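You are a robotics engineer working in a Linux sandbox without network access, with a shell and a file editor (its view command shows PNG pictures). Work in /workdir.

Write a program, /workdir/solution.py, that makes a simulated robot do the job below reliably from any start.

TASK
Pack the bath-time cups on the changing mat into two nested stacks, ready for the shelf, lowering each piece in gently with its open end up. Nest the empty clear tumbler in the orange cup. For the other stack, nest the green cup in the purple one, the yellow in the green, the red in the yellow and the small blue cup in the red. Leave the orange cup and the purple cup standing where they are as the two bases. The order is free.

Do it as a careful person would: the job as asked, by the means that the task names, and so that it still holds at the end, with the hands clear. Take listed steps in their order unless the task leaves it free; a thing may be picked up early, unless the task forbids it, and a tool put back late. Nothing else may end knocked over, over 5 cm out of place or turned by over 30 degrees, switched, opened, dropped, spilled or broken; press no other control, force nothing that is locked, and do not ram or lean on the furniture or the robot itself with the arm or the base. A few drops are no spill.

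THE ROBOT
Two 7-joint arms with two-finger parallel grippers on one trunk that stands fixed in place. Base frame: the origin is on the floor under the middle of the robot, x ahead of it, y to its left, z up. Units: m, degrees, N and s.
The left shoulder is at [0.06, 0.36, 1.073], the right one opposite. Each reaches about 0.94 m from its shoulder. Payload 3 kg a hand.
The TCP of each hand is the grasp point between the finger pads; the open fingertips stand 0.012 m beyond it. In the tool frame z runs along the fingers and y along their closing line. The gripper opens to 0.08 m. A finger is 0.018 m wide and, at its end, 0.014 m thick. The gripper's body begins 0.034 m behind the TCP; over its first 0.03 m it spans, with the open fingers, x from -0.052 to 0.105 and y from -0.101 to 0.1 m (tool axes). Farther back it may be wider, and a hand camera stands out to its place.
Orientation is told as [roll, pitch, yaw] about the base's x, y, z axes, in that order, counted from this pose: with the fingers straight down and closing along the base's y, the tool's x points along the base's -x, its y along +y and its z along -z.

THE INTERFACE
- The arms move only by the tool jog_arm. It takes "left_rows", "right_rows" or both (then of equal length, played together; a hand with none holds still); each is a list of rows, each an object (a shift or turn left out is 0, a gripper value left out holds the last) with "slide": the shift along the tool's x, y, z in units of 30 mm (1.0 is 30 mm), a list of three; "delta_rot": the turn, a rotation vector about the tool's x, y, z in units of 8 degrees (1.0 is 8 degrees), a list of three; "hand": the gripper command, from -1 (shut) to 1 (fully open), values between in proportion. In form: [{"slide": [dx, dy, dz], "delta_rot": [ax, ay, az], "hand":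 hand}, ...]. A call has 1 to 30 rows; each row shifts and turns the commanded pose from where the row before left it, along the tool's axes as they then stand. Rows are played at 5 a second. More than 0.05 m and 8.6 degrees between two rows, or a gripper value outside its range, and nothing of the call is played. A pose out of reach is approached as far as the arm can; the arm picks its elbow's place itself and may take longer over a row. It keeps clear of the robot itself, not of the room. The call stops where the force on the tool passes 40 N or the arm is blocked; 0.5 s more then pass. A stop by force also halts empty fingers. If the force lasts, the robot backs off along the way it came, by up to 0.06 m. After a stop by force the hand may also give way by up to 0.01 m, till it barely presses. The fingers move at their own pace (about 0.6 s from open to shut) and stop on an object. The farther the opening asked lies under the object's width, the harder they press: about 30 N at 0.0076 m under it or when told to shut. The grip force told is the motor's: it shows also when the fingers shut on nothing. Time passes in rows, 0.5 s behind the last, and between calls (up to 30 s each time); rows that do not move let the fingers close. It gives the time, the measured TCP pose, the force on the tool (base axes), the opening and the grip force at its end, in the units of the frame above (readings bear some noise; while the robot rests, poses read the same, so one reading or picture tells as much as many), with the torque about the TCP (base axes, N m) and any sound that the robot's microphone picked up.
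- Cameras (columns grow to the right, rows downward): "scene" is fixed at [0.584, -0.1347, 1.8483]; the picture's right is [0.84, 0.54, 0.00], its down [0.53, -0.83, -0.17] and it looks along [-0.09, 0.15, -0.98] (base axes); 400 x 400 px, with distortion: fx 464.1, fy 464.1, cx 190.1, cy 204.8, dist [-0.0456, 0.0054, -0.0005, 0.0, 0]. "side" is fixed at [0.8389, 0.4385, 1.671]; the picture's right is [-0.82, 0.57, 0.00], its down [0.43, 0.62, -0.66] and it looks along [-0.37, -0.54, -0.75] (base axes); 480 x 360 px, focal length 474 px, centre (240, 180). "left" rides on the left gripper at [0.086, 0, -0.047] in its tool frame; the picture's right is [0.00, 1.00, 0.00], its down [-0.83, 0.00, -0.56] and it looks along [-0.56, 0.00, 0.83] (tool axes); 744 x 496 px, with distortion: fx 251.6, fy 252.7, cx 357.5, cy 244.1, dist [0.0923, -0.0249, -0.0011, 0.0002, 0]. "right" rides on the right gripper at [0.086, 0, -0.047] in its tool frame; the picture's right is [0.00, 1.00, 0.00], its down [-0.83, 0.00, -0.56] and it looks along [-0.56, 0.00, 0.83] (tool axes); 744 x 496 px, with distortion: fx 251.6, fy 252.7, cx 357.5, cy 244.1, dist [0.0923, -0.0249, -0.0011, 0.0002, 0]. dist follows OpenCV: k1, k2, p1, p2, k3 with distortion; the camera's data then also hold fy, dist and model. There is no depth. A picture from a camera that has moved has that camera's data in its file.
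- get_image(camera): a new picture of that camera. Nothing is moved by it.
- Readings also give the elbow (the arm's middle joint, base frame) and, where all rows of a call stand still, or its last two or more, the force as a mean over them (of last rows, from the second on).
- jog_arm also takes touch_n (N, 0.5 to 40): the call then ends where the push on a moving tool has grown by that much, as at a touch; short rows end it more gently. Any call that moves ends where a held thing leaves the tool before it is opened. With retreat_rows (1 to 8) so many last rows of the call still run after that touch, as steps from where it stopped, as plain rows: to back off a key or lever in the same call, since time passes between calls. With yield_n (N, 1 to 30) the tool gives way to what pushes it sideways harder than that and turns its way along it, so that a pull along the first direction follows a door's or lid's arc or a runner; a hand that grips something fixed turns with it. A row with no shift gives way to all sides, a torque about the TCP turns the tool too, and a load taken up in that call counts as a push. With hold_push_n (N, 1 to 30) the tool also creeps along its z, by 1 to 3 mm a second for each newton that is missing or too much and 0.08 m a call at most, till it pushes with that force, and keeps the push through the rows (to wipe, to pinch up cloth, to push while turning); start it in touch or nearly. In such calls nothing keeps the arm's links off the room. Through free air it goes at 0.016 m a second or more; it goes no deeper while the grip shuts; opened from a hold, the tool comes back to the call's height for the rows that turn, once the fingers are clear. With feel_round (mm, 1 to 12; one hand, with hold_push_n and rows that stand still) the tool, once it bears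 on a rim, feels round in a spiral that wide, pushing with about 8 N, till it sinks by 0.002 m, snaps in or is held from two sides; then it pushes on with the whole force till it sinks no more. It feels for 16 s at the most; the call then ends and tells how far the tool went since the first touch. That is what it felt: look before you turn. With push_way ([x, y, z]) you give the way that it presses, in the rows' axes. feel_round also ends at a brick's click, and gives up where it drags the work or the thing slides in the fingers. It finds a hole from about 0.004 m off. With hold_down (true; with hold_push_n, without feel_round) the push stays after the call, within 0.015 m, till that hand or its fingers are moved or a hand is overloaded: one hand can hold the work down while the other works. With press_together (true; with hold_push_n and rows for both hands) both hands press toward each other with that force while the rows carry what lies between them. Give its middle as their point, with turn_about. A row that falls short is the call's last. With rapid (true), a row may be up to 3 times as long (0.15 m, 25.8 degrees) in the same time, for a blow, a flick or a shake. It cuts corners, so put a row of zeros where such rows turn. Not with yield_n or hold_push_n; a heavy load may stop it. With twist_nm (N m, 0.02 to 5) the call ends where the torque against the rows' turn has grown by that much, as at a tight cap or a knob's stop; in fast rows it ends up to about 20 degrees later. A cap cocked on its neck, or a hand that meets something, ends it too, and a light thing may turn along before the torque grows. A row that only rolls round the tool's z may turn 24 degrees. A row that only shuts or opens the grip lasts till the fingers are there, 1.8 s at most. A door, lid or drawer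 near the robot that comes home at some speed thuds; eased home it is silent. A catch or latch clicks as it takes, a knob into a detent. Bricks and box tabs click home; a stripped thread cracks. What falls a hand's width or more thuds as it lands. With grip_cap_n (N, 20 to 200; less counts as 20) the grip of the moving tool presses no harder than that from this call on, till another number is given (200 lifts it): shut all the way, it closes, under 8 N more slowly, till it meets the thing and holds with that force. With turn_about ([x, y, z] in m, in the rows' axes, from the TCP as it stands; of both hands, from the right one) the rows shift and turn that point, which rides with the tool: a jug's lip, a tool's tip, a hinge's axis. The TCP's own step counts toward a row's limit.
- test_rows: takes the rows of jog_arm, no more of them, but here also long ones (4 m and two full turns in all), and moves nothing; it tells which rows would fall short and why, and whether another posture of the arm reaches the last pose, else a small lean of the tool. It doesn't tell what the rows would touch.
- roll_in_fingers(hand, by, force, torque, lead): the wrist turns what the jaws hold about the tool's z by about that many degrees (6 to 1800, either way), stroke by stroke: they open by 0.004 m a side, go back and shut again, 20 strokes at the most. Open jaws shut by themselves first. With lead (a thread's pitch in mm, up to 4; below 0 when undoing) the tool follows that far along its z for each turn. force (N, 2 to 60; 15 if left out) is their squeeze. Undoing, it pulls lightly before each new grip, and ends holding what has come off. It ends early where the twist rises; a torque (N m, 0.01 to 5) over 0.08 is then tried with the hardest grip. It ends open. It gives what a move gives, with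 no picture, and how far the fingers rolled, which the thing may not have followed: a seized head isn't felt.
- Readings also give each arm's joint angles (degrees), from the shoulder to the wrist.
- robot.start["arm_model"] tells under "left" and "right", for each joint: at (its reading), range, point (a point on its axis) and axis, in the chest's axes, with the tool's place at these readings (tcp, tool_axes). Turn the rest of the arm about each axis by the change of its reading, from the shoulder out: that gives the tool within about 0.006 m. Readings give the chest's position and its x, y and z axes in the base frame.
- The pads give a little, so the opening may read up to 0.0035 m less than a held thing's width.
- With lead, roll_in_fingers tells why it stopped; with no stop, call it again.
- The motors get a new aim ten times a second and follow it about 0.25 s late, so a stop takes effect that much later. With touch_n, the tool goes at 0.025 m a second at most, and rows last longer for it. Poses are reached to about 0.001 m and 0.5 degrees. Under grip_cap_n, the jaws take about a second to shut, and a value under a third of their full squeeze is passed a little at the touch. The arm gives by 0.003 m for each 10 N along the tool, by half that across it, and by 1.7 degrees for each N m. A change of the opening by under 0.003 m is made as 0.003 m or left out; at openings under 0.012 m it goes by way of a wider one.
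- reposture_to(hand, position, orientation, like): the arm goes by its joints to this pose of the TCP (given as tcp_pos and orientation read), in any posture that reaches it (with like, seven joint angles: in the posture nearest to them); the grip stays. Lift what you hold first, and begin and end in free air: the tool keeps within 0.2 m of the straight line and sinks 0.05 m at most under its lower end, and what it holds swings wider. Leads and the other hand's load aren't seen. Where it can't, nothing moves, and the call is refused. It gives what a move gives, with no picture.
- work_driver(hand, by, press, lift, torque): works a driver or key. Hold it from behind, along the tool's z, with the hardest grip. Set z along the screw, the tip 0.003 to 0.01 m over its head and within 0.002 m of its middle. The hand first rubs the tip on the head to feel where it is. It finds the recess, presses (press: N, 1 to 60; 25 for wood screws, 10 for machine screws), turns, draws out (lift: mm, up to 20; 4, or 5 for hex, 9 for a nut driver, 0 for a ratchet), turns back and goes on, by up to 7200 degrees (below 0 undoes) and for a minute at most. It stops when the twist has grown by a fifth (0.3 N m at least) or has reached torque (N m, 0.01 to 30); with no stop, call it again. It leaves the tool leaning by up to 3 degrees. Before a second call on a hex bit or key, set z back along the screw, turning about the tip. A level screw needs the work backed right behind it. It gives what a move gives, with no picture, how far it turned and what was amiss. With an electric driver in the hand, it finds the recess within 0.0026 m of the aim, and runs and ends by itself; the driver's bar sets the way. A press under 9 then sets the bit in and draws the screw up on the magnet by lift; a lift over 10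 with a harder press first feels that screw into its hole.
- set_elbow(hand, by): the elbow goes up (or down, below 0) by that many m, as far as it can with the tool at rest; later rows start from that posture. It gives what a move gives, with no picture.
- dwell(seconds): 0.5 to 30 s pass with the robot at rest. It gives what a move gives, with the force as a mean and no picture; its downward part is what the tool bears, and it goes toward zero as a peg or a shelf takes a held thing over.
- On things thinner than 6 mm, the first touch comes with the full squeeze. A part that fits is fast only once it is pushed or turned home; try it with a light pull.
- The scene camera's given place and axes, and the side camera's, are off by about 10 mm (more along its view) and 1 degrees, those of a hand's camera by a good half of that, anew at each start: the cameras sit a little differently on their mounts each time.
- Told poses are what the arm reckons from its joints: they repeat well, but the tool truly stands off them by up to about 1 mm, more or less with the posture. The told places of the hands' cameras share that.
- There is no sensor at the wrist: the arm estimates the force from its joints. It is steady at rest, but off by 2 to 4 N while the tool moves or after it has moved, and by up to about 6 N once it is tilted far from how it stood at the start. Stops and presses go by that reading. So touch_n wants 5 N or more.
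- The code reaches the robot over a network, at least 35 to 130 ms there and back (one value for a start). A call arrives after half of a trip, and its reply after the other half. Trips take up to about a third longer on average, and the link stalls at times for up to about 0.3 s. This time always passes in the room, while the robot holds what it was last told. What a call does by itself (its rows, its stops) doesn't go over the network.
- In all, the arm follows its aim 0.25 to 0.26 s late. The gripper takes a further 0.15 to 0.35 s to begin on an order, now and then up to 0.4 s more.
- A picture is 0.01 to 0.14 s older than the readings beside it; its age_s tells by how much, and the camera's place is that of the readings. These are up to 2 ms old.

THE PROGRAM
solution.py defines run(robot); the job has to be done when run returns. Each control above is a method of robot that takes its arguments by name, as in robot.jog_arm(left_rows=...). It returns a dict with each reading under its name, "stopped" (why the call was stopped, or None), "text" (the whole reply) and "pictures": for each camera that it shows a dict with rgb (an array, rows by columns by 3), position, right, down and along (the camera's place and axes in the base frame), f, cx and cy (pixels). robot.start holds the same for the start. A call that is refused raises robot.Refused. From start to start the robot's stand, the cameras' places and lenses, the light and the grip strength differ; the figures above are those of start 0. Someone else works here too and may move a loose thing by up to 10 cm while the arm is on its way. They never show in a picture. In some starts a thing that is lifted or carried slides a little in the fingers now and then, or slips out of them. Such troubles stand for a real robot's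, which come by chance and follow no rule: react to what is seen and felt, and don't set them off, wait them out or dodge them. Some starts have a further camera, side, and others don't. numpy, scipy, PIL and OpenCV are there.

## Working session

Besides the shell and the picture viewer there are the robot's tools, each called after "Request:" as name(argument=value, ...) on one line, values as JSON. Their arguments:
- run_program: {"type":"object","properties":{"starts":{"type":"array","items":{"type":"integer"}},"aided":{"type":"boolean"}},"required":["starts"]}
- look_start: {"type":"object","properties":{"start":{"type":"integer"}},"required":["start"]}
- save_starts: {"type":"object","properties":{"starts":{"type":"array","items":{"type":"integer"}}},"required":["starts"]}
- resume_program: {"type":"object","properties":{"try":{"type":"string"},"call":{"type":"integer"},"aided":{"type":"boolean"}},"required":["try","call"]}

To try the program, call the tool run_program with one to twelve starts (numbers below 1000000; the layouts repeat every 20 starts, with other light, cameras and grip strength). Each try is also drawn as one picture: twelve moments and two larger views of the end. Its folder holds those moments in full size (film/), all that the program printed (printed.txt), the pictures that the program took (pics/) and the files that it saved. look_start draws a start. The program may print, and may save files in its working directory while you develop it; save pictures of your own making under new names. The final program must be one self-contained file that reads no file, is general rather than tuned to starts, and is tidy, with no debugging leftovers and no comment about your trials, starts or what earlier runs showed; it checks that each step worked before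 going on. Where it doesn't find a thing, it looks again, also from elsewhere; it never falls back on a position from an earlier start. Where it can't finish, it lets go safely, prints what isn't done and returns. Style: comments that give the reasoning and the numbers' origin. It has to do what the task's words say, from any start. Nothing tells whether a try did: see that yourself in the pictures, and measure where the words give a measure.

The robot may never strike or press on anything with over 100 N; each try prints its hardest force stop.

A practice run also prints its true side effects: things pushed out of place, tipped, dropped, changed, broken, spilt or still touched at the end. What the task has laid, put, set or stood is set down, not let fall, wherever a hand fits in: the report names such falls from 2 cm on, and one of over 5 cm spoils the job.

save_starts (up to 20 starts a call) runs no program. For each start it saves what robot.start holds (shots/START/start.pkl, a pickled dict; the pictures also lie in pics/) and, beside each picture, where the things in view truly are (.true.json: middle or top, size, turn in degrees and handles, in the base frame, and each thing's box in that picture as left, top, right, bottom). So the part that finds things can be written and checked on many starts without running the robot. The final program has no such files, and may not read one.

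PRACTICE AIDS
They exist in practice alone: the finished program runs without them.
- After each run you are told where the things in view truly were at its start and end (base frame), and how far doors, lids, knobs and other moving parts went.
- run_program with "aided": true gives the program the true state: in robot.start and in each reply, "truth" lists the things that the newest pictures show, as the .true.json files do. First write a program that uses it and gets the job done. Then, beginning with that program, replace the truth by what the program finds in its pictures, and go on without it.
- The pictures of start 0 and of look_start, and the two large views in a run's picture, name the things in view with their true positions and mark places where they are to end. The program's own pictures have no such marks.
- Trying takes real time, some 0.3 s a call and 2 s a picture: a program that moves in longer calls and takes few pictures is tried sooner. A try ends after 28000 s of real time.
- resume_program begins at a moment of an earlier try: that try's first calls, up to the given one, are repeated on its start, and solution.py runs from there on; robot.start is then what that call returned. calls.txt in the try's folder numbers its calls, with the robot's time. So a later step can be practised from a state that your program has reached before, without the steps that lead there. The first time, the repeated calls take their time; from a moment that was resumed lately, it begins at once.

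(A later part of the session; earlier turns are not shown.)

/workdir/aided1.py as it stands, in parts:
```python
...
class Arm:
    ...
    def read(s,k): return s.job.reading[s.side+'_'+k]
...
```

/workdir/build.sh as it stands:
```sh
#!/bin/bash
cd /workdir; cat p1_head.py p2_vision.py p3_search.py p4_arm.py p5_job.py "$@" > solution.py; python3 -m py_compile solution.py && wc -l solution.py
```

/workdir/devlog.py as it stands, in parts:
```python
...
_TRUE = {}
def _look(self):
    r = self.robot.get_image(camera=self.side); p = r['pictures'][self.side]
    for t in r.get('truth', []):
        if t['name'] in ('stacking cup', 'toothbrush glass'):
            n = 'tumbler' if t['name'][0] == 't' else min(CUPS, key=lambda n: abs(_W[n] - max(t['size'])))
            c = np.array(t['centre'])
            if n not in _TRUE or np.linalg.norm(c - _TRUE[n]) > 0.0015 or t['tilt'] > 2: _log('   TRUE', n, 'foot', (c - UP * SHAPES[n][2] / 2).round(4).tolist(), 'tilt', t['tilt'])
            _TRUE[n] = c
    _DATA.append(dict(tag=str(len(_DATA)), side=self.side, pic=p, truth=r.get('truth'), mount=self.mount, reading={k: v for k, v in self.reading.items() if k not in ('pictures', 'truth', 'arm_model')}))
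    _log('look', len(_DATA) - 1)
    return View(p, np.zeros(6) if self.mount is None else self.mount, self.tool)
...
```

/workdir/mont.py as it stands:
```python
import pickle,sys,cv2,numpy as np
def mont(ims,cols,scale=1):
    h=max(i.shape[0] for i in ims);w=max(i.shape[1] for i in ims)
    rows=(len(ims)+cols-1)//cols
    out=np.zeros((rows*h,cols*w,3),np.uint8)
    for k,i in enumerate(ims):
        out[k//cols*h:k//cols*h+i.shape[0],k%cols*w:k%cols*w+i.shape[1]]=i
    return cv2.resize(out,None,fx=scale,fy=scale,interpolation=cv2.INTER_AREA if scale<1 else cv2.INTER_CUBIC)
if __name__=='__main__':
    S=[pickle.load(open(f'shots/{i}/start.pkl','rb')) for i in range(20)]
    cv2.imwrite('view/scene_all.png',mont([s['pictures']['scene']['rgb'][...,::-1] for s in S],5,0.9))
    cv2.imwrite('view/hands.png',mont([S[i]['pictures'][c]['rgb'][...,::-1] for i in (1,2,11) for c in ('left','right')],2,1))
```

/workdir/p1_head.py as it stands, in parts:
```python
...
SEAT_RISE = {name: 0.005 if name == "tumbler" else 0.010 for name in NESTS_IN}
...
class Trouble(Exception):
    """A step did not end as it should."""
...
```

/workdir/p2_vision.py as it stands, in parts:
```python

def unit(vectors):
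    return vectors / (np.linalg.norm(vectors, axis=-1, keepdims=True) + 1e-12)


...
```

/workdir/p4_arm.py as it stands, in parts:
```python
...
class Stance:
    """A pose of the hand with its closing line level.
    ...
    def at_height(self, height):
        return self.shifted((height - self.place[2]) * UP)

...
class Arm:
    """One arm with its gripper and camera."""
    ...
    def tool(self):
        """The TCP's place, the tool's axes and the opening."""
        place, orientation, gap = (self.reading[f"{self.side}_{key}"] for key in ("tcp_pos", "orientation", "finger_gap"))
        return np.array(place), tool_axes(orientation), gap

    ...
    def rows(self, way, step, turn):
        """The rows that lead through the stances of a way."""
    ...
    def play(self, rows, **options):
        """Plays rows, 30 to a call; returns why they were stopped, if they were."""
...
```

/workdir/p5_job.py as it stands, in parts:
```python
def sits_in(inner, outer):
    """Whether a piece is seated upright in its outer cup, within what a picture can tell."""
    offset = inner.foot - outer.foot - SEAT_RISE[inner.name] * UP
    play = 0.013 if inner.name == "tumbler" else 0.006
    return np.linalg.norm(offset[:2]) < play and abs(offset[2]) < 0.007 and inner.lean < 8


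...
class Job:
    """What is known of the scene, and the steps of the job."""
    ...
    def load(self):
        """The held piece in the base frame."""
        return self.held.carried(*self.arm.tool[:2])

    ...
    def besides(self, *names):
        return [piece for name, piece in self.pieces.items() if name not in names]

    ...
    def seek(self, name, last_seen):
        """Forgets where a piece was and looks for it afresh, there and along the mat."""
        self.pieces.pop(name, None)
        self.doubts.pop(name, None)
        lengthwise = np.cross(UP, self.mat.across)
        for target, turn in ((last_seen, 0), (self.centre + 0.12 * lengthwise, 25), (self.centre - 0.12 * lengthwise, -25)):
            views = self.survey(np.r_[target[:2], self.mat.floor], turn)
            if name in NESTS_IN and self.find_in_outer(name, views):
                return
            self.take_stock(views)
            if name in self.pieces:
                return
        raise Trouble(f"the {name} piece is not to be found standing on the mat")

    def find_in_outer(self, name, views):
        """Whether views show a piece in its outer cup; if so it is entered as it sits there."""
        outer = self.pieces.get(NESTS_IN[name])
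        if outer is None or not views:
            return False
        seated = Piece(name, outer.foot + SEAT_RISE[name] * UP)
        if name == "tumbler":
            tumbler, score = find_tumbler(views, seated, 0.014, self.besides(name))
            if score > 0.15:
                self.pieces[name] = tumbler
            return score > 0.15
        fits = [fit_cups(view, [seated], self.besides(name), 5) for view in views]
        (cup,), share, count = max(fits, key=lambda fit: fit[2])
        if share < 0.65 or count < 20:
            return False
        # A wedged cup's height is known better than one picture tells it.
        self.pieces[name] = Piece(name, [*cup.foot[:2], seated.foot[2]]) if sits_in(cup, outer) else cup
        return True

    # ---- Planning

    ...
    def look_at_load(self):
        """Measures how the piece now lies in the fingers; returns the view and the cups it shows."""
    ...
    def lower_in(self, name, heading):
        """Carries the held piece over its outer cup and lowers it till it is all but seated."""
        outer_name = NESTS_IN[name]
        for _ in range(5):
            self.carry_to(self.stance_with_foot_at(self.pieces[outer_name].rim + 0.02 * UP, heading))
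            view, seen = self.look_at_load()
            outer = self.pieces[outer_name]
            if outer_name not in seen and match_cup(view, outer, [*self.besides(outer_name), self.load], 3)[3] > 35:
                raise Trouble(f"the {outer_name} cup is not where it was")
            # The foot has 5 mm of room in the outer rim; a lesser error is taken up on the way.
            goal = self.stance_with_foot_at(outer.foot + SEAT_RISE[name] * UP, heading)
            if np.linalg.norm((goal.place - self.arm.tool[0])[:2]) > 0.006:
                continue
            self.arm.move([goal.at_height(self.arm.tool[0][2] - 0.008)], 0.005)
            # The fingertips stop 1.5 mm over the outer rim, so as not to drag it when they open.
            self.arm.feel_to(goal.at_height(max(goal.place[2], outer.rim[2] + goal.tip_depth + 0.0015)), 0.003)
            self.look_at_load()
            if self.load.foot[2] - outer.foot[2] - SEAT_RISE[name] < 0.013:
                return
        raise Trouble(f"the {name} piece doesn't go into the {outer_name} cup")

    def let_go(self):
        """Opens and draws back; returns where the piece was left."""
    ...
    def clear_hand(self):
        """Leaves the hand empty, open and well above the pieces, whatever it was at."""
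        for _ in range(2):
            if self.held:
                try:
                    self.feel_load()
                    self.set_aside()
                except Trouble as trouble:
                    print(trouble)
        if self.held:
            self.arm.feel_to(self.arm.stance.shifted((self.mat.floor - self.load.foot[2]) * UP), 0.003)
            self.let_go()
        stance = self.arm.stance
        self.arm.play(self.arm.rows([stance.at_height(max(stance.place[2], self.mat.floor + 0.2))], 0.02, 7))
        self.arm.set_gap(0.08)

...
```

```bash
cd /workdir && grep -n "" runs/009_start30/log.txt | cut -c1-330 | sed -n 262,350p | grep -v "look_at_load\|-> \[view"
```

```text
262:     -> [-0.0002, -0.0001, 0.0] (0.1s)
263:   take [ blue]
264:     jog 146.8 1 <S [0.3009, -0.4089, 0.9665] h-10 t-20> gap 0.0461 18.3 E [-0.0509, -0.3541, 1.38] F [-1.5, 1.1, 2.1]  
265:     hold [ <blue [0.301, -0.4098, 0.9286] lean 0>]
266:     jog 148.0 3 <S [0.3009, -0.4091, 0.9912] h-10 t-20> gap 0.0461 18.0 E [-0.0669, -0.352, 1.3739] F [1.0, 1.2, 0.5]  
268:       look 35
269:       hold [ <blue [0.3, -0.4092, 0.9548] lean 1>]
271:   lower_in [ blue -10]
272:     jog 151.3 11 <S [0.425, -0.408, 1.0543] h-10 t-20> gap 0.0461 17.6 E [0.0419, -0.3632, 1.3991] F [0.6, 1.5, 1.7]  
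274:       look 36
275:       hold [ <blue [0.4237, -0.4079, 1.0174] lean 3>]
277:     jog 152.6 2 <S [0.425, -0.4084, 1.0472] h-10 t-20> gap 0.0461 17.5 E [0.044, -0.3633, 1.3989] F [-0.9, 3.3, 1.4]  
278:     feel_to [ <S [0.4252, -0.4089, 1.0145] h-10 t-20> 0.0030]
279:       jog 155.5 11 <S [0.4252, -0.4089, 1.0205] h-10 t-20> gap 0.0461 17.8 E [0.056, -0.364, 1.4] F [0.8, 1.8, 2.4] stopped in row 11 (right hand): the force on the tool changed by as much as was asked; the commanded pose now lies on the row's line, as far along as the tool got 
280:       -> 0.0060 (0.0s)
282:       look 37
283:       hold [ <blue [0.4345, -0.4063, 0.9869] lean 16>]
285:     jog 157.9 6 <S [0.4312, -0.4117, 1.0534] h-10 t-34> gap 0.0461 18.3 E [0.1041, -0.3689, 1.397] F [-0.2, 2.3, 1.3]  
287:       look 38
288:       hold [ <blue [0.4345, -0.4096, 1.0174] lean 6>]
290:     jog 159.7 2 <S [0.4302, -0.4112, 1.0454] h-10 t-39> gap 0.0452 18.7 E [0.1238, -0.371, 1.393] F [-1.2, 0.8, 1.2]  
291:     feel_to [ <S [0.4312, -0.4111, 1.0151] h-10 t-39> 0.0030]
292:       jog 162.5 11 <S [0.4313, -0.4111, 1.015] h-10 t-39> gap 0.0451 18.2 E [0.1371, -0.3718, 1.39] F [-0.6, 2.4, 4.2]  
293:       -> 0.0002 (0.0s)
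295:       look 39
296:       hold [ <blue [0.4235, -0.4143, 0.9847] lean 16>]
298:     jog 164.6 5 <S [0.4349, -0.4032, 1.0485] h-10 t-39> gap 0.0451 18.0 E [0.129, -0.37, 1.392] F [0.2, 1.6, 1.5]  
300:       look 40
301:       hold [ <blue [0.426, -0.4046, 1.0192] lean 11>]
303:     jog 165.9 2 <S [0.4356, -0.4048, 1.0401] h-10 t-39> gap 0.0451 17.9 E [0.132, -0.3701, 1.3909] F [0.1, 1.5, 2.1]  
304:     feel_to [ <S [0.4359, -0.405, 1.0151] h-10 t-39> 0.0030]
305:       jog 168.3 9 <S [0.4366, -0.4049, 1.0158] h-10 t-39> gap 0.0451 17.5 E [0.1409, -0.371, 1.3892] F [-0.2, 2.1, 3.9]  
306:       -> 0.0010 (0.0s)
308:       look 41
309:       hold [ <blue [0.4303, -0.4084, 0.9841] lean 15>]
311:     jog 170.4 5 <S [0.4341, -0.3973, 1.0498] h-10 t-40> gap 0.0451 17.5 E [0.1279, -0.369, 1.3921] F [0.8, 2.8, 1.9]  
313:       look 42
314:       hold [ <blue [0.4233, -0.3966, 1.0212] lean 8>]
316:     jog 172.1 3 <S [0.4393, -0.4039, 1.0482] h-10 t-39> gap 0.0451 17.6 E [0.1329, -0.37, 1.391] F [0.0, 2.8, 2.3]  
318:       look 43
319:       hold [ <blue [0.4291, -0.3993, 1.0177] lean 8>]
321:     jog 173.4 2 <S [0.435, -0.4073, 1.0396] h-10 t-33> gap 0.0451 17.8 E [0.1079, -0.3691, 1.3959] F [0.0, 2.3, 2.0]  
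322:     feel_to [ <S [0.4346, -0.4067, 1.0151] h-10 t-33> 0.0030]
323:       jog 175.9 9 <S [0.4342, -0.4065, 1.0154] h-10 t-33> gap 0.0451 17.8 E [0.1148, -0.3691, 1.395] F [-0.5, 2.4, 1.6]  
324:       -> 0.0006 (0.0s)
326:       look 44
327:       hold [ <blue [0.427, -0.402, 0.9814] lean 7>]
329:   let_go []
330:     jog 177.7 1 <S [0.4342, -0.4065, 1.0155] h-10 t-33> gap 0.0631 0.0 E [0.1148, -0.3691, 1.395] F [-0.5, 2.0, 1.7]  
331:     jog 179.3 5 <S [0.4607, -0.4109, 1.0573] h-10 t-33> gap 0.0631 0.0 E [0.126, -0.37, 1.3932] F [-0.5, 2.4, 2.3]  
332:     -> <blue [0.427, -0.402, 0.9814] lean 7> (0.0s)
333:   look 45
334:   find_in_outer [ blue [view]]
335:     -> True (0.0s)
336:   clear_hand []
337:     jog 181.0 4 <S [0.4608, -0.4112, 1.129] h-10 t-33> gap 0.0631 0.2 E [0.111, -0.3692, 1.3948] F [0.0, 0.6, 0.4]  
338:     jog 182.1 1 <S [0.4608, -0.4112, 1.1287] h-10 t-33> gap 0.0801 0.0 E [0.111, -0.3692, 1.3948] F [0.0, 0.5, 0.5]  
339:   seek [ blue [0.4237, -0.4056, 0.9676]]
340:     survey [ [0.4237, -0.4056, 0.9286] 0]
341:       jog 184.9 10 <S [0.406, -0.3777, 1.1144] h-57 t-10> gap 0.0801 0.1 E [-0.0448, -0.337, 1.381] F [0.8, 1.5, 1.2]  
342:       look 46
343:       jog 187.9 10 <S [0.3081, -0.3907, 1.1129] h-7 t10> gap 0.0801 0.0 E [-0.2039, -0.3639, 1.2649] F [0.9, -0.2, -0.3]  
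344:       look 47
345:       jog 191.3 12 <S [0.4135, -0.4195, 1.1169] h53 t-15> gap 0.0801 0.0 E [-0.0291, -0.409, 1.383] F [-0.5, -0.2, -1.9]  
346:       look 48
347:       jog 194.3 10 <S [0.4353, -0.4051, 1.1462] h3 t-25> gap 0.0801 0.0 E [0.0521, -0.3791, 1.399] F [-0.5, 0.8, 0.4]  
348:       look 49
350:     find_in_outer [ blue [view view view view]]
```

```bash
cd /workdir && cat lib.py | head -60
```

```text
import os
exec(''.join(open('/workdir/'+f).read() for f in('p1_head.py','p2_vision.py','p3_search.py')))
import pickle,glob,ds,time,sys
from mont import mont
np.set_printoptions(suppress=True,linewidth=200)
def ori(rpy): return Rotation.from_euler('xyz',rpy,degrees=True).as_matrix()@np.diag([-1.,1,-1])
def mkview(d,mount=np.zeros(6)):
    r=d['reading'];a=d['side']
    return View(d['pic'],mount,(np.array(r[a+'_tcp_pos']),ori(r[a+'_orientation']),r[a+'_finger_gap']))
def draw(v,pieces,scale=1):
    im=np.ascontiguousarray((np.clip(v.image*0.8,0,1)*255).astype(np.uint8)[...,::-1]); im=cv2.resize(im,None,fx=scale,fy=scale)
    for p in pieces:
        _,px,_,sh=outline(v,p)
        for q in px[0][sh[0]]: cv2.circle(im,tuple(((q+.5)*scale).astype(int).tolist()),1,(255,0,255) if p.name!='purple' else (0,255,255),-1)
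    return im
```

```bash
cd /workdir && cat mont.py && cat > v30.py <<'EOF'
from lib import *
D=pickle.load(open('runs/009_start30/data.pkl','rb'))
ims=[]
for i in (35,36,37,38,39,45):
    d=D[i]; im=np.ascontiguousarray(d['pic']['rgb'][...,::-1])[130:430,200:530]
    im=cv2.resize(im,None,fx=1.4,fy=1.4); cv2.putText(im,str(i),(5,20),0,0.7,(0,0,255),2); ims.append(im)
cv2.imwrite('view/a30.png',np.vstack([np.hstack(ims[:3]),np.hstack(ims[3:])]))
EOF
python3 v30.py
```

```text
import pickle,sys,cv2,numpy as np
def mont(ims,cols,scale=1):
    h=max(i.shape[0] for i in ims);w=max(i.shape[1] for i in ims)
    rows=(len(ims)+cols-1)//cols
    out=np.zeros((rows*h,cols*w,3),np.uint8)
    for k,i in enumerate(ims):
        out[k//cols*h:k//cols*h+i.shape[0],k%cols*w:k%cols*w+i.shape[1]]=i
    return cv2.resize(out,None,fx=scale,fy=scale,interpolation=cv2.INTER_AREA if scale<1 else cv2.INTER_CUBIC)
if __name__=='__main__':
    S=[pickle.load(open(f'shots/{i}/start.pkl','rb')) for i in range(20)]
    cv2.imwrite('view/scene_all.png',mont([s['pictures']['scene']['rgb'][...,::-1] for s in S],5,0.9))
    cv2.imwrite('view/hands.png',mont([S[i]['pictures'][c]['rgb'][...,::-1] for i in (1,2,11) for c in ('left','right')],2,1))
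```

View /workdir/view/a30.png

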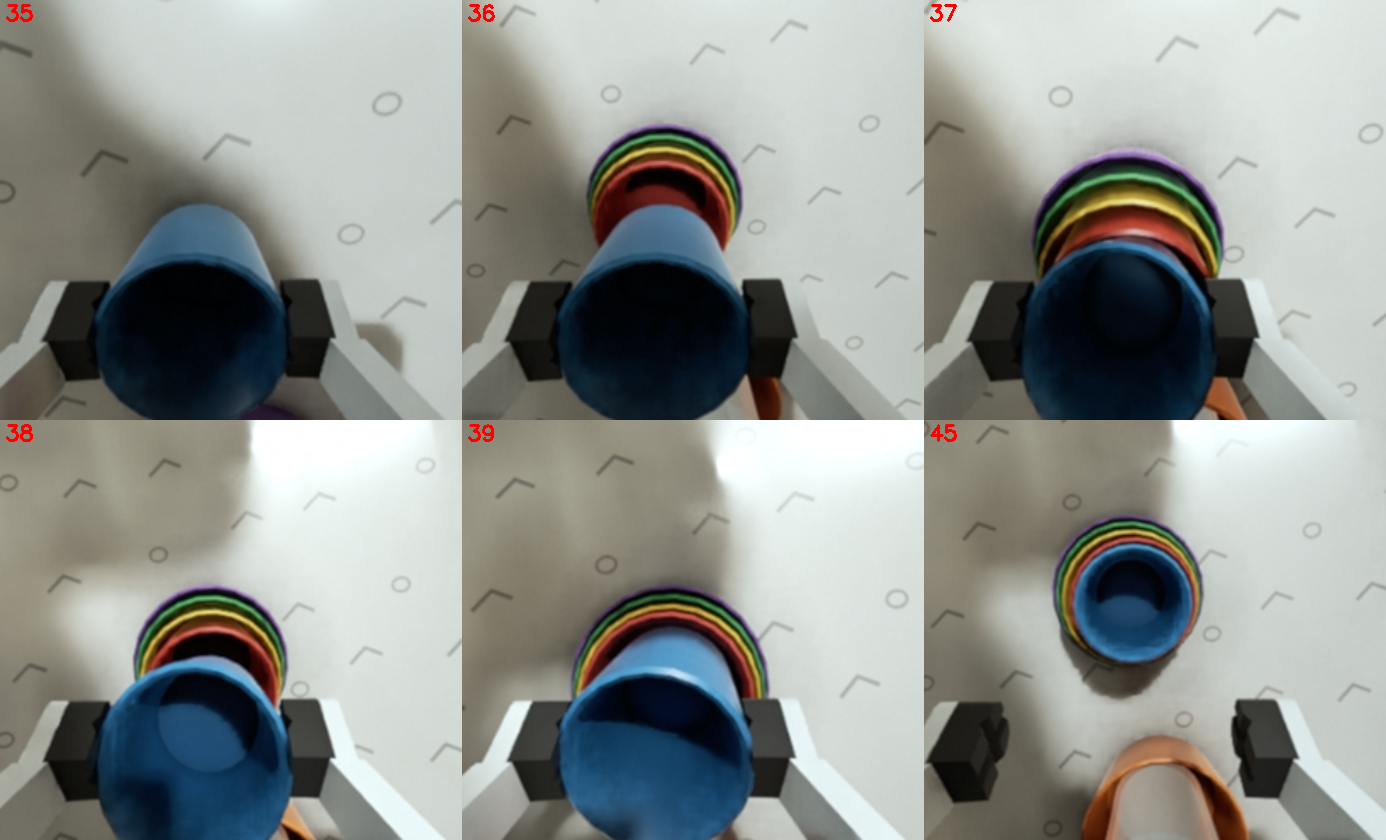

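Request:
run_program(starts=[30], aided=true)

```text
start 30: the program ran to its end; ended at 174 s after 136 calls; force stops 0; side effects: none; picture: runs/010_start30/film.png
truly, at the start (base frame, m): toothbrush glass middle [0.28, -0.49, 0.982], turned -90.0 degrees; stacking cup middle [0.54, -0.41, 0.949], turned -90.0 degrees; stacking cup middle [0.4, -0.31, 0.949], turned -90.0 degrees; stacking cup middle [0.42, -0.41, 0.949], turned -90.0 degrees; stacking cup middle [0.4, -0.51, 0.949], turned -90.0 degrees; stacking cup middle [0.29, -0.33, 0.949], turned -90.0 degrees; stacking cup middle [0.3, -0.41, 0.949], turned -90.0 degrees; changing mat middle [0.548, -0.407, 0.949], turned -87.0 degrees; face serum pump middle [0.881, 0.005, 1.083], slid to -0.0 (shut 0.0, open 0.014); basin tap lever middle [0.754, 0.258, 1.071], turned to -0.0 degrees (shut 0.0, open 22.0); lid middle [0.54, -0.782, 0.983], turned -90.0 degrees; basin tap heat collar middle [0.765, 0.258, 1.047], turned to 0.0 degrees (shut -45.0, open 45.0)
truly, at the end (base frame, m): toothbrush glass middle [0.543, -0.412, 0.986], turned -90.0 degrees; stacking cup middle [0.54, -0.41, 0.949], turned -90.0 degrees; stacking cup middle [0.42, -0.411, 0.959], turned -91.0 degrees; stacking cup middle [0.42, -0.411, 0.949], turned -90.0 degrees; stacking cup middle [0.42, -0.411, 0.968], turned -89.0 degrees; stacking cup middle [0.42, -0.411, 0.978], turned -98.0 degrees; stacking cup middle [0.42, -0.411, 0.988], turned -90.0 degrees; changing mat middle [0.548, -0.407, 0.949], turned -87.0 degrees; basin tap lever middle [0.754, 0.258, 1.071], turned to -0.0 degrees (shut 0.0, open 22.0); basin stopper middle [0.6, 0.283, 0.857], slid to 0.014 (shut 0.0, open 0.014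); patterned hand towel middle [0.53, 0.65, 1.201], its own corners [[0.404, 0.651, 1.012], [0.661, 0.637, 1.016], [0.655, 0.644, 1.045], [0.405, 0.656, 1.049]], 5% lying open; lid middle [0.54, -0.782, 0.983], turned -90.0 degrees; basin tap heat collar middle [0.765, 0.258, 1.047], turned to 0.0 degrees (shut -45.0, open 45.0)
truly, parts that move: face serum pump slides from 0 (shut) to 14 (open) mm: -0 at the start, -0 to -0 on the way, -0 at the end; basin tap lever turns from 0 (shut) to 22 (open) degrees: -0 at the start, -0 to -0 on the way, -0 at the end; basin tap heat collar turns from -45 (shut) to 45 (open) degrees: 0 at the start, 0 to 0 on the way, 0 at the end; basin stopper slides from 0 (shut) to 14 (open) mm: 14 at the start, 14 to 14 on the way, 14 at the end
Both stacks are nested.
```

```bash
cd /workdir && grep -n "" runs/010_start30/log.txt | cut -c1-200 | grep -v "look_at_load\|-> \[view\|-> 0.0\|track\|-> \[-\?0" | sed -n '/see_to \[ green/,$p' | grep -v "jog" | head -150
```

```text
106: see_to [ green]
107:   hover [ green]
110:     -> [<S [0.4018, -0.3102, 0.9668] h50 t0> <S [0.4213, -0.4096, 0.9768] h50 t0>] (0.6s)
112:     look 11
114:   feel_to [ <S [0.4012, -0.31, 0.9878] h50 t0> 0.0050]
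118:     look 12
120:   feel_to [ <S [0.4012, -0.3099, 0.9668] h50 t0> 0.0040]
124:     look 13
126:   take [ green]
128:     hold [ <green [0.401, -0.3095, 0.9288] lean 0>]
131:          TRUE green foot [0.401, -0.311, 0.954] tilt 0
132:       look 14
133:       hold [ <green [0.4014, -0.3097, 0.9538] lean 1>]
135:   lower_in [ green 50]
138:          TRUE green foot [0.421, -0.411, 0.989] tilt 0
139:       look 15
140:       hold [ <green [0.4218, -0.4104, 0.9887] lean 1>]
143:     feel_to [ <S [0.4212, -0.4092, 0.9823] h50 t-0> 0.0030]
147:          TRUE green foot [0.42, -0.411, 0.944] tilt 0
148:       look 16
149:       hold [ <green [0.4204, -0.4106, 0.9445] lean 2>]
151:   let_go []
154:     -> <green [0.4204, -0.4106, 0.9445] lean 2> (0.0s)
155:      TRUE green foot [0.42, -0.41, 0.939] tilt 1
156:   look 17
157:   find_in_outer [ green [view]]
158:     -> True (0.0s)
159: see_to [ yellow]
160:   hover [ yellow]
163:     -> [<S [0.401, -0.5097, 0.9668] h-50 t0> <S [0.421, -0.4102, 0.9868] h-50 t0>] (0.6s)
165:     look 18
167:   feel_to [ <S [0.4013, -0.5096, 0.9878] h-50 t0> 0.0050]
171:     look 19
173:   feel_to [ <S [0.4014, -0.5097, 0.9668] h-50 t0> 0.0040]
177:     look 20
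179:   take [ yellow]
181:     hold [ <yellow [0.4013, -0.5098, 0.9288] lean 0>]
184:          TRUE yellow foot [0.4, -0.51, 0.954] tilt 0
185:       look 21
186:       hold [ <yellow [0.4011, -0.5089, 0.9549] lean 1>]
188:   lower_in [ yellow -50]
191:          TRUE yellow foot [0.421, -0.411, 0.998] tilt 0
192:       look 22
193:       hold [ <yellow [0.4217, -0.4102, 0.9981] lean 1>]
196:     feel_to [ <S [0.4217, -0.412, 0.9923] h-50 t0> 0.0030]
200:          TRUE yellow foot [0.421, -0.412, 0.954] tilt 0
201:       look 23
202:       hold [ <yellow [0.4219, -0.4113, 0.9544] lean 1>]
204:   let_go []
207:     -> <yellow [0.4219, -0.4113, 0.9544] lean 1> (0.0s)
208:      TRUE yellow foot [0.42, -0.411, 0.949] tilt 1
209:   look 24
210:   find_in_outer [ yellow [view]]
211:     -> True (0.0s)
212: see_to [ red]
213:   hover [ red]
216:     -> [<S [0.2909, -0.3299, 0.9668] h-30 t-25> <S [0.4219, -0.4108, 0.9968] h-30 t-25>] (0.5s)
218:     look 25
220:   feel_to [ <S [0.3007, -0.3356, 0.9905] h-30 t-25> 0.0050]
224:     look 26
226:   feel_to [ <S [0.2911, -0.33, 0.9668] h-30 t-25> 0.0040]
230:     look 27
232:   take [ red]
234:     hold [ <red [0.291, -0.3299, 0.9288] lean 0>]
237:          TRUE red foot [0.29, -0.33, 0.954] tilt 0
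238:       look 28
239:       hold [ <red [0.2916, -0.3301, 0.9537] lean 1>]
241:   lower_in [ red -30]
244:          TRUE red foot [0.421, -0.411, 1.009] tilt 2
245:       look 29
246:       hold [ <red [0.4214, -0.4098, 1.0096] lean 5>]
249:     feel_to [ <S [0.4188, -0.4107, 1.0047] h-30 t-21> 0.0030]
253:          TRUE red foot [0.419, -0.412, 0.967] tilt 2
254:       look 30
255:       hold [ <red [0.4206, -0.4121, 0.9667] lean 4>]
257:   let_go []
260:     -> <red [0.4206, -0.4121, 0.9667] lean 4> (0.0s)
261:      TRUE red foot [0.42, -0.411, 0.959] tilt 0
262:   look 31
263:   find_in_outer [ red [view]]
264:     -> True (0.0s)
265: see_to [ blue]
266:   hover [ blue]
269:     -> [<S [0.3012, -0.4099, 0.9668] h-10 t-20> <S [0.4198, -0.41, 1.0068] h-10 t-20>] (0.5s)
271:     look 32
273:   feel_to [ <S [0.3096, -0.4115, 0.9902] h-10 t-20> 0.0050]
277:     look 33
279:   feel_to [ <S [0.3011, -0.41, 0.9668] h-10 t-20> 0.0040]
283:     look 34
285:   take [ blue]
287:     hold [ <blue [0.301, -0.4098, 0.9288] lean 0>]
290:          TRUE blue foot [0.3, -0.41, 0.954] tilt 0
291:       look 35
292:       hold [ <blue [0.3005, -0.4095, 0.9546] lean 1>]
294:   lower_in [ blue -10]
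297:          TRUE blue foot [0.42, -0.412, 1.018] tilt 0
298:       look 36
299:       hold [ <blue [0.4197, -0.4107, 1.0184] lean 3>]
302:     feel_to [ <S [0.4213, -0.4112, 1.0147] h-10 t-20> 0.0030]
306:          TRUE blue foot [0.421, -0.412, 0.977] tilt 1
307:       look 37
308:       hold [ <blue [0.4212, -0.4115, 0.9777] lean 1>]
310:   let_go []
313:     -> <blue [0.4212, -0.4115, 0.9777] lean 1> (0.0s)
314:      TRUE blue foot [0.42, -0.411, 0.968] tilt 1
315:   look 38
316:   find_in_outer [ blue [view]]
317:     -> True (0.0s)
318: review []
319:   survey [ [0.395, -0.3979, 0.9288]]
321:     look 39
323:     look 40
325:     look 41
327:     look 42
329:   find_in_outer [ tumbler [view view view view]]
330:     find_tumbler 
331:       -> [<tumbler [0.5444, -0.4121, 0.9338] lean 0> 0.2908] (0.4s)
332:     -> True (0.4s)
333: clear_hand []
```

```bash
cd /workdir && grep -n "\-> \[<S" runs/009_start30/log.txt | cut -c1-200; for s in 20 21 31 22 24 26 27 37 28 39; do echo $s; grep "\-> \[<S" runs/009_start$s/log.txt | sed 's/.*> <S/<S/' | cut -c1-45 | tr '\n' ' '; echo; done
```

```text
31:     -> [<S [0.2815, -0.4899, 1.0151] h-30 t-15> <S [0.5422, -0.4104, 1.0201] h-30 t-15>] (0.7s)
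100:     -> [<S [0.4018, -0.3099, 0.9666] h50 t0> <S [0.4213, -0.4098, 0.9766] h50 t0>] (0.6s)
149:     -> [<S [0.401, -0.5098, 0.9666] h-40 t0> <S [0.4206, -0.4091, 0.9866] h-40 t0>] (0.7s)
198:     -> [<S [0.2905, -0.3298, 0.9666] h-30 t-25> <S [0.4216, -0.4086, 0.9966] h-30 t-25>] (0.5s)
247:     -> [<S [0.3012, -0.4099, 0.9666] h-10 t-20> <S [0.4231, -0.4081, 1.0066] h-10 t-20>] (0.5s)
20
<S [0.7429, 0.0922, 1.019] h-40 t5>] (0.6s) <S [0.6583, 0.0074, 0.977] h10 t-10>] (0.7s) <S [0.6571, 0.0075, 0.987] h0 t10>] (0.5s) <S [0.6578, 0.0076, 0.997] h0 t-5>] (0.8s) <S [0.6585, 0.0078, 1.007] h0 t0>] (0.7s) 
21
<S [0.5403, -0.4101, 1.0198] h-30 t-15>] (0.6 <S [0.4198, -0.4102, 0.9763] h-40 t-5>] (0.7s <S [0.4208, -0.411, 0.9863] h-50 t0>] (0.8s) <S [0.4207, -0.4104, 0.9863] h-40 t-5>] (0.7s <S [0.421, -0.4108, 0.9963] h-30 t-25>] (0.5s <S [0.4209, -0.4106, 1.0063] h-10 t-20>] (0.5 
31
<S [0.89, -0.0096, 1.0373] h-40 t55>] (0.2s) <S [0.8902, -0.0096, 1.0373] h-40 t55>] (0.2s <S [0.7704, -0.0101, 0.9773] h-10 t10>] (0.4s <S [0.7704, -0.0102, 0.9873] h-30 t20>] (0.3s <S [0.7698, -0.0097, 0.9973] h-40 t10>] (0.4s <S [0.7689, -0.0088, 1.0073] h-30 t15>] (0.4s 
22
<S [0.7079, 0.1283, 1.019] h-40 t0>] (0.7s) <S [0.6232, 0.0427, 0.977] h0 t-5>] (0.8s) <S [0.6234, 0.0425, 0.987] h0 t0>] (0.7s) <S [0.6235, 0.0421, 0.997] h0 t0>] (0.7s) <S [0.6232, 0.0419, 1.007] h0 t0>] (0.8s) 
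24
<S [0.5386, -0.4115, 1.0202] h-30 t-15>] (0.7 <S [0.5386, -0.4115, 1.0187] h-20 t-5>] (0.8s <S [0.419, -0.41, 0.9767] h-40 t-5>] (0.7s) <S [0.4207, -0.4115, 0.9867] h-50 t0>] (0.7s) <S [0.4206, -0.4108, 0.9967] h-30 t-25>] (0.6 <S [0.4203, -0.4122, 1.0067] h-10 t-20>] (0.5 
26
<S [0.7427, 0.0919, 1.0187] h-40 t5>] (0.6s) <S [0.6583, 0.0064, 0.9767] h10 t-10>] (0.8s) <S [0.657, 0.0067, 0.9867] h0 t10>] (0.5s) <S [0.6577, 0.0065, 0.9967] h0 t-5>] (0.8s) <S [0.6584, 0.0065, 1.0067] h0 t0>] (0.7s) 
27
<S [0.5403, -0.4109, 1.0195] h-30 t-15>] (0.7 <S [0.42, -0.4102, 0.976] h-40 t0>] (0.6s) <S [0.4208, -0.4108, 0.986] h-50 t0>] (0.7s) <S [0.4208, -0.4104, 0.996] h-30 t-25>] (0.5s <S [0.4203, -0.41, 1.006] h-20 t-5>] (0.7s) 
37
<S [0.8915, -0.0105, 1.0369] h-40 t55>] (0.2s <S [0.8917, -0.0106, 1.0369] h-40 t55>] (0.2s <S [0.7719, -0.0109, 0.9769] h-10 t10>] (0.4s <S [0.7707, -0.0104, 0.9869] h-30 t20>] (0.3s <S [0.7695, -0.0092, 0.9969] h-40 t10>] (0.4s <S [0.7695, -0.0093, 1.0069] h-30 t15>] (0.4s 
28
<S [0.7079, 0.1279, 1.0189] h-30 t0>] (0.7s) <S [0.623, 0.0432, 0.9769] h0 t-5>] (0.7s) <S [0.623, 0.0429, 0.9869] h0 t0>] (0.7s) <S [0.6234, 0.0428, 0.9969] h0 t0>] (0.7s) <S [0.6229, 0.0428, 1.0069] h0 t0>] (0.7s) 
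39
<S [0.7077, 0.1278, 1.0189] h-40 t0>] (0.7s) <S [0.6226, 0.0431, 0.9769] h-80 t-10>] (0.7s <S [0.6223, 0.0433, 0.9869] h0 t0>] (0.7s) <S [0.6229, 0.0436, 0.9869] h0 t5>] (0.6s) <S [0.6231, 0.043, 0.9969] h0 t0>] (0.7s) <S [0.624, 0.0429, 1.0069] h0 t0>] (0.8s) 
```

```bash
cd /workdir && cp solution.py sol_dev_009.py && cat p1_head.py p2_vision.py p3_search.py p4_arm.py > solution.py && cat >> solution.py <<'EOF'

def run(robot):
    class R:
        start = dict(robot.start); Refused = robot.Refused; jog_arm = robot.jog_arm
    R.start.setdefault('arm_model', {'left': {'point': [[0,0,0],[0.06,0.36,0]]}})
    R.start.setdefault('chest position', [0,0,1.073])
    print(list(robot.start))
    if 'left_tcp_pos' not in R.start: R.start.update(robot.get_image(camera='scene'))
    arm = Arm(R, 'left')
    s = arm.stance
    r = arm.play(arm.rows([s.at_height(1.0875), Stance([0.89,-0.0106,1.0875], -40, 55)], 0.02, 7))
    print(r, arm.reading['t'], arm.gap)
    for k in range(8):
        r = robot.get_image(camera='left' if k % 2 == 0 else 'scene')
        print(r['t'], [(t['centre'], t['tilt']) for t in r.get('truth', []) if t['name'].startswith('toothbrush g')])
EOF
```

```text
(no output)
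```

Request:
resume_program(try="runs/009_start34", call=32, aided=true)

```text
start 34: the program crashed; ended at 44 s after 2 calls; force stops 0; side effects: none; picture: runs/011_start34/film.png
truly, at the start (base frame, m): toothbrush glass middle [0.63, -0.09, 0.982], turned -90.0 degrees; stacking cup middle [0.89, -0.01, 0.949], turned -90.0 degrees; stacking cup middle [0.75, 0.09, 0.949], turned -90.0 degrees; stacking cup middle [0.77, -0.01, 0.949], turned -90.0 degrees; stacking cup middle [0.75, -0.11, 0.949], turned -90.0 degrees; stacking cup middle [0.64, 0.07, 0.949], turned -90.0 degrees; stacking cup middle [0.65, -0.01, 0.949], turned -90.0 degrees
truly, at the end (base frame, m): toothbrush glass middle [0.006, -0.284, 0.112], turned -80.0 degrees; stacking cup middle [0.89, -0.01, 0.949], turned -90.0 degrees; stacking cup middle [0.75, 0.09, 0.949], turned -90.0 degrees; stacking cup middle [0.77, -0.01, 0.949], turned -90.0 degrees; stacking cup middle [0.75, -0.11, 0.949], turned -90.0 degrees; stacking cup middle [0.64, 0.07, 0.949], turned -90.0 degrees; stacking cup middle [0.65, -0.01, 0.949], turned -90.0 degrees; wash corner light switch middle [0.337, -0.453, 1.12], turned to 7.0 degrees (shut -7.0, open 7.0); laundry light switch middle [0.337, -0.489, 1.12], turned to 7.0 degrees (shut -7.0, open 7.0); changing mat middle [0.898, -0.007, 0.949], turned -87.0 degrees; washing machine start button middle [0.658, -0.328, 0.795], slid to -0.0 (shut 0.0, open 0.002); lid middle [0.89, -0.382, 0.983], turned -90.0 degrees; barrier cream tub middle [0.89, -0.382, 0.94], turned -90.0 degrees
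truly, parts that move: wash corner light switch turns from -7 (shut) to 7 (open) degrees: 7 at the start, 7 to 7 on the way, 7 at the end; laundry light switch turns from -7 (shut) to 7 (open) degrees: 7 at the start, 7 to 7 on the way, 7 at the end; washing machine start button slides from 0 (shut) to 2 (open) mm: -0 at the start, -0 to -0 on the way, -0 at the end
['stopped', 'text', 't', 'left_tcp_pos', 'left_orientation', 'left_force', 'left_torque', 'left_finger_gap', 'left_grip_force', 'left_joint angles', 'left_elbow', 'right_tcp_pos', 'right_orientation', 'right_force', 'right_torque', 'right_finger_gap', 'right_grip_force', 'right_joint angles', 'right_elbow', 'chest position', 'chest axes', 'taken', 'truth', 'pictures', 'arm_model']
stopped in row 5 (left hand): the held thing left the tool; the commanded pose is now the measured one 44.3 0.0331
Traceback (most recent call last):
  File "solution.py", line 728, in run
    print(r['t'], [(t['centre'], t['tilt']) for t in r.get('truth', []) if t['name'].startswith('toothbrush g')])
          ~^^^^^
KeyError: 't'
```

View /workdir/runs/011_start34/film.png

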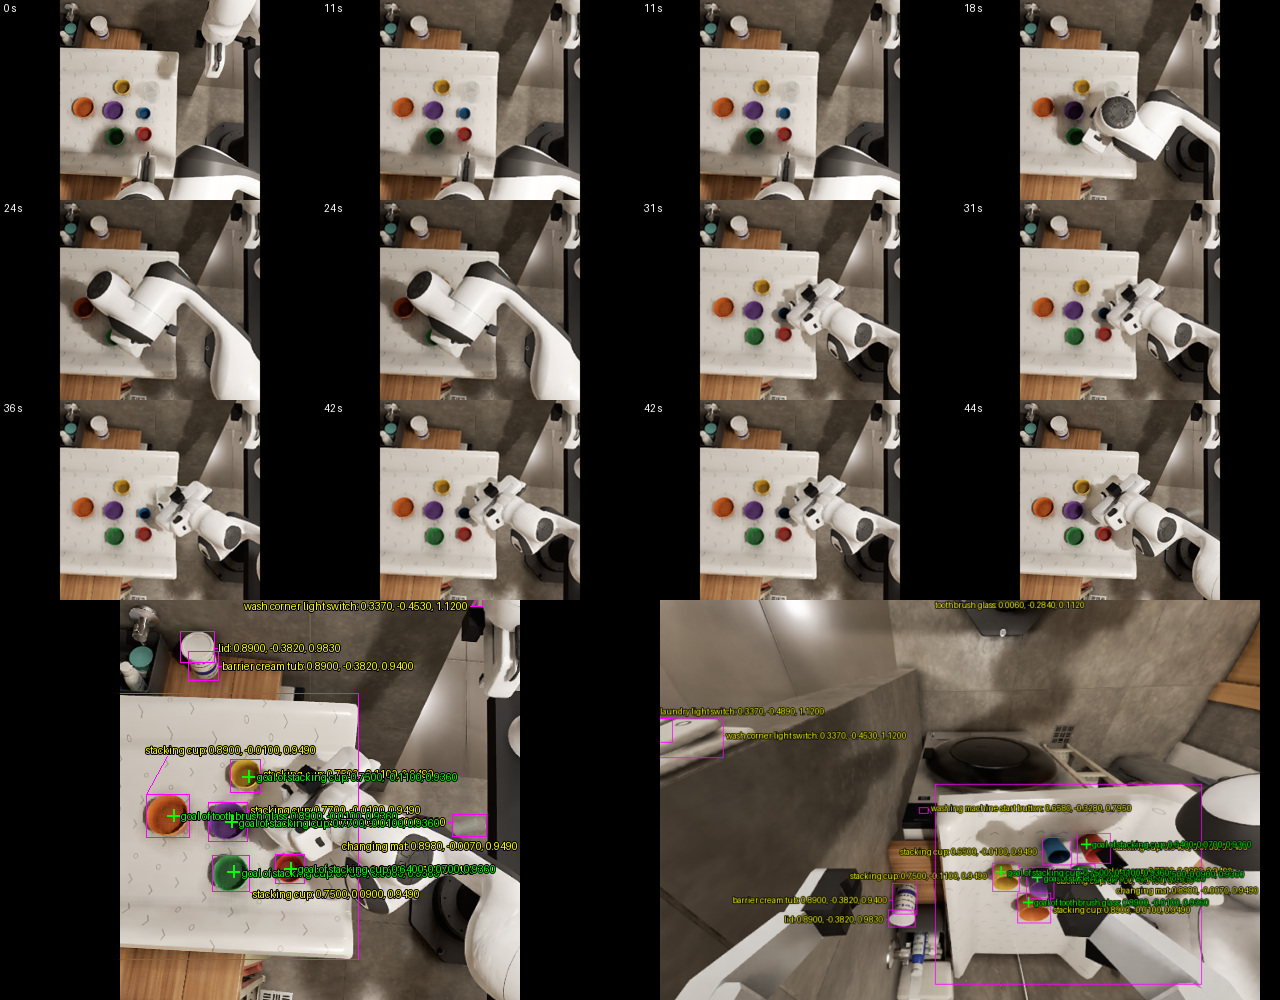

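```bash
cd /workdir && cat p1_head.py p2_vision.py p3_search.py p4_arm.py > solution.py && cat >> solution.py <<'EOF'

def run(robot):
    arm = Arm(robot, 'left')
    s = arm.stance
    rows = arm.rows([s.at_height(1.0875), Stance([0.89,-0.0106,1.0875], -40, 55)], 0.02, 7)
    def show():
        r = robot.get_image(camera='left')
        print('   ', [(t['centre'], t['tilt']) for t in r.get('truth', []) if t['name'].startswith('toothbrush g')])
    show()
    for row in rows[:8]:
        r = arm.play([row])
        print(r, arm.reading['t'], arm.tool[0], arm.gap, arm.reading['left_force'], arm.reading['left_grip_force'])
        show()
        if r:
            show(); show(); break
EOF
```

```text
(no output)
```

Request:
resume_program(try="runs/009_start34", call=32, aided=true)

```text
start 34: the program ran to its end; ended at 45 s after 9 calls; force stops 0; side effects: tooth glass tipped; picture: runs/012_start34/film.png
truly, at the start (base frame, m): toothbrush glass middle [0.63, -0.09, 0.982], turned -90.0 degrees; stacking cup middle [0.89, -0.01, 0.949], turned -90.0 degrees; stacking cup middle [0.75, 0.09, 0.949], turned -90.0 degrees; stacking cup middle [0.77, -0.01, 0.949], turned -90.0 degrees; stacking cup middle [0.75, -0.11, 0.949], turned -90.0 degrees; stacking cup middle [0.64, 0.07, 0.949], turned -90.0 degrees; stacking cup middle [0.65, -0.01, 0.949], turned -90.0 degrees
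truly, at the end (base frame, m): toothbrush glass middle [0.457, -0.11, 0.772], turned -132.0 degrees; stacking cup middle [0.89, -0.01, 0.949], turned -90.0 degrees; stacking cup middle [0.75, 0.09, 0.949], turned -90.0 degrees; stacking cup middle [0.77, -0.01, 0.949], turned -90.0 degrees; stacking cup middle [0.75, -0.11, 0.949], turned -90.0 degrees; stacking cup middle [0.64, 0.07, 0.949], turned -90.0 degrees; stacking cup middle [0.65, -0.01, 0.949], turned -90.0 degrees; wash corner light switch middle [0.337, -0.453, 1.12], turned to 7.0 degrees (shut -7.0, open 7.0); laundry light switch middle [0.337, -0.489, 1.12], turned to 7.0 degrees (shut -7.0, open 7.0); changing mat middle [0.898, -0.007, 0.949], turned -87.0 degrees; washing machine start button middle [0.658, -0.328, 0.795], slid to -0.0 (shut 0.0, open 0.002); lid middle [0.89, -0.382, 0.983], turned -90.0 degrees
truly, parts that move: wash corner light switch turns from -7 (shut) to 7 (open) degrees: 7 at the start, 7 to 7 on the way, 7 at the end; laundry light switch turns from -7 (shut) to 7 (open) degrees: 7 at the start, 7 to 7 on the way, 7 at the end; washing machine start button slides from 0 (shut) to 2 (open) mm: -0 at the start, -0 to -0 on the way, -0 at the end
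    [([0.582, -0.074, 1.007], 0)]
None 43.0 [ 0.5822 -0.0744  1.072 ] 0.063 [-2.4, -0.5, 0.4] 17.8
    [([0.581, -0.075, 1.022], 1)]
None 43.8 [ 0.5817 -0.0744  1.0879] 0.0639 [-1.8, 1.7, -0.7] 0.0
    [([0.571, -0.091, 0.987], 18)]
stopped in row 1 (left hand): the held thing left the tool; the commanded pose is now the measured one 44.4 [ 0.5873 -0.0725  1.0879] 0.0513 [-4.0, 0.0, 0.5] 0.0
    [([0.491, -0.117, 0.93], 122)]
    [([0.478, -0.114, 0.889], 138)]
    [([0.462, -0.111, 0.807], 146)]
```

```bash
cd /workdir && cp sol_dev_009.py solution.py && cat ds.py && cat t_track2.py | head -60
```

```text
import pickle,glob,json,numpy as np,cv2
WIDTH={'orange':.083,'purple':.076,'green':.069,'yellow':.062,'red':.055,'blue':.048,'tumbler':.064}
HEIGHT={n:.04 for n in WIDTH}; HEIGHT['tumbler']=.105
def tru(L):
    th={}
    for t in L:
        if t['name'] in('stacking cup','toothbrush glass'):
            n=min(WIDTH,key=lambda n:abs(WIDTH[n]-t['size'][0])+abs(HEIGHT[n]-t['size'][2]))
            th[n]=np.array(t['centre'])-[0,0,HEIGHT[n]/2]
        if t['name']=='changing mat': th['mat']=np.array(t['centre'][:2]+[t['yaw']])
    return th
def start(i):
    s=pickle.load(open(f'shots/{i}/start.pkl','rb')); th={}
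    for f in glob.glob(f'shots/{i}/pics/*.true.json'): th.update(tru(json.load(open(f))['things']))
    if 'mat' not in th: th['mat']=np.array([0.898,-0.007,-87])
    return s,th
def proj(pic,P):
    q=(np.asarray(P)-pic['position'])@np.array([pic['right'],pic['down'],pic['along']]).T
    x,y=q[...,0]/q[...,2],q[...,1]/q[...,2]
    k1,k2,p1,p2,k3=pic.get('dist',np.zeros(5)); r=x*x+y*y; g=1+k1*r+k2*r*r
    return np.stack([pic['f']*(x*g+2*p1*x*y+p2*(r+2*x*x))+pic['cx'],pic.get('fy',pic['f'])*(y*g+p1*(r+2*y*y)+2*p2*x*y)+pic['cy']],-1)
from lib import *
cal=pickle.load(open('cal.pkl','rb'))
rng=np.random.default_rng(0)
ims=[]
for fn in sorted(cal):
    L=pickle.load(open(fn,'rb')); th={}; m,z=cal[fn]; o=[]
    for d in L[:5]: th.update(ds.tru(d['truth']))
    cups=[Piece(k,th[k]+UP*(z-0.929)) for k in CUPS]; T=Piece('tumbler',th['tumbler']+UP*(z-0.929))
    V=[mkview(d,m) for d in L[:4]]
    c,sc=find_tumbler(V,Piece('tumbler',cups[1].foot),0.3,cups); c2,sc2=find_tumbler(V,Piece('tumbler',cups[2].foot),0.17,cups)
    o.append(f'all {((c.foot-T.foot)*1000)[:2].round().astype(int)} {sc:.2f} ({sc2:.2f})')
    for d in L:
        th.update(ds.tru(d['truth']))
        if not d['tag'].endswith(' tumbler'): continue
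        stage,n=d['tag'].split()
        v=mkview(d,m); T=Piece(n,th[n]+UP*(z-0.929))
        g=Piece(n,T.foot+rng.normal(size=3)*0.001*[1,1,0])
        if stage in('lifted','over'):
            c,sc=find_held_tumbler(v,g,cups)
            pl,ax,_=v.tool; t=np.radians(6)*ax[:,1]; g2=Piece(n,pl+turned(g.foot-pl,t)+UP*0.005,turned(g.axis,t)); c2,sc2=find_held_tumbler(v,g2,cups)
            o.append(f'{stage[:4]} {np.linalg.norm(c.foot-T.foot)*1000:.0f} {c.lean:.0f} {sc:.2f} /{np.linalg.norm(c2.foot-T.foot)*1000:.0f} {c2.lean:.0f} {sc2:.2f}')
        elif stage in('around','after','hover'):
            c,sc=find_tumbler([v],g,0.02 if stage!='hover' else 0.1,cups); o.append(f'{stage[:4]} {((c.foot-T.foot)*1000)[:2].round().astype(int)} {sc:.2f}')
            if stage=='hover':
                f=max(find_tumbler([v],Piece(n,T.foot+0.07*np.array([np.cos(a),np.sin(a),0])),0.05,cups)[1] for a in np.arange(6)*1.05); o[-1]+=f' ({f:.2f})'
    print(fn[5:16],' | '.join(o))
```

```bash
cd /workdir && python3 - <<'EOF'
s=open('p5_job.py').read()
old=s[s.index("        # A wedged cup's height is known"):s.index("        return True\n\n    # ---- Planning")]
new='''        # Where a wedged cup sits is known better than one picture tells it.
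        self.pieces[name] = seated if sits_in(cup, outer) else cup
'''
s=s.replace(old,new)
old='''            view, seen = self.look_at_load()
            outer = self.pieces[outer_name]
'''
new='''            view, seen = self.look_at_load()
            outer = self.pieces[outer_name]
'''
old='''            if self.load.foot[2] - outer.foot[2] - SEAT_RISE[name] < 0.013:
                return
'''
new='''            if self.load.foot[2] - outer.foot[2] - SEAT_RISE[name] < 0.013:
                return
            if self.load.lean > 8:
                raise Trouble(f"the {name} piece has caught on the {outer_name} cup's rim")
'''
assert old in s
s=s.replace(old,new)
old='''            except Trouble as trouble:
                print(trouble)
                last_seen'''
new='''            except Missing as trouble:
                print(trouble)
                return
            except Trouble as trouble:
                print(trouble)
                last_seen'''
assert old in s
s=s.replace(old,new)
s=s.replace('raise Trouble(f"the {name} piece is not to be found standing','raise Missing(f"the {name} piece is not to be found standing')
open('p5_job.py','w').write(s)
s=open('p1_head.py').read()
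s=s.replace('''def unit(vectors):''','''class Missing(Trouble):
    """A piece was sought all over the mat in vain."""


def unit(vectors):''')
open('p1_head.py','w').write(s)
s=open('devlog.py').read()
s=s.replace("reading={k: v","held=self.held_log, reading={k: v").replace("def _look(self):","Arm.held_log = None\n_lal = Job.look_at_load\ndef _l(self):\n    l = self.load; self.arm.held_log = (l.name, l.foot, l.axis, [(p.name, p.foot, p.axis) for p in self.besides()])\n    try: return _lal(self)\n    finally: self.arm.held_log = None\nJob.look_at_load = _l\ndef _look(self):")
open('devlog.py','w').write(s)
EOF
./build.sh devlog.py
```

```text
1260 solution.py
```

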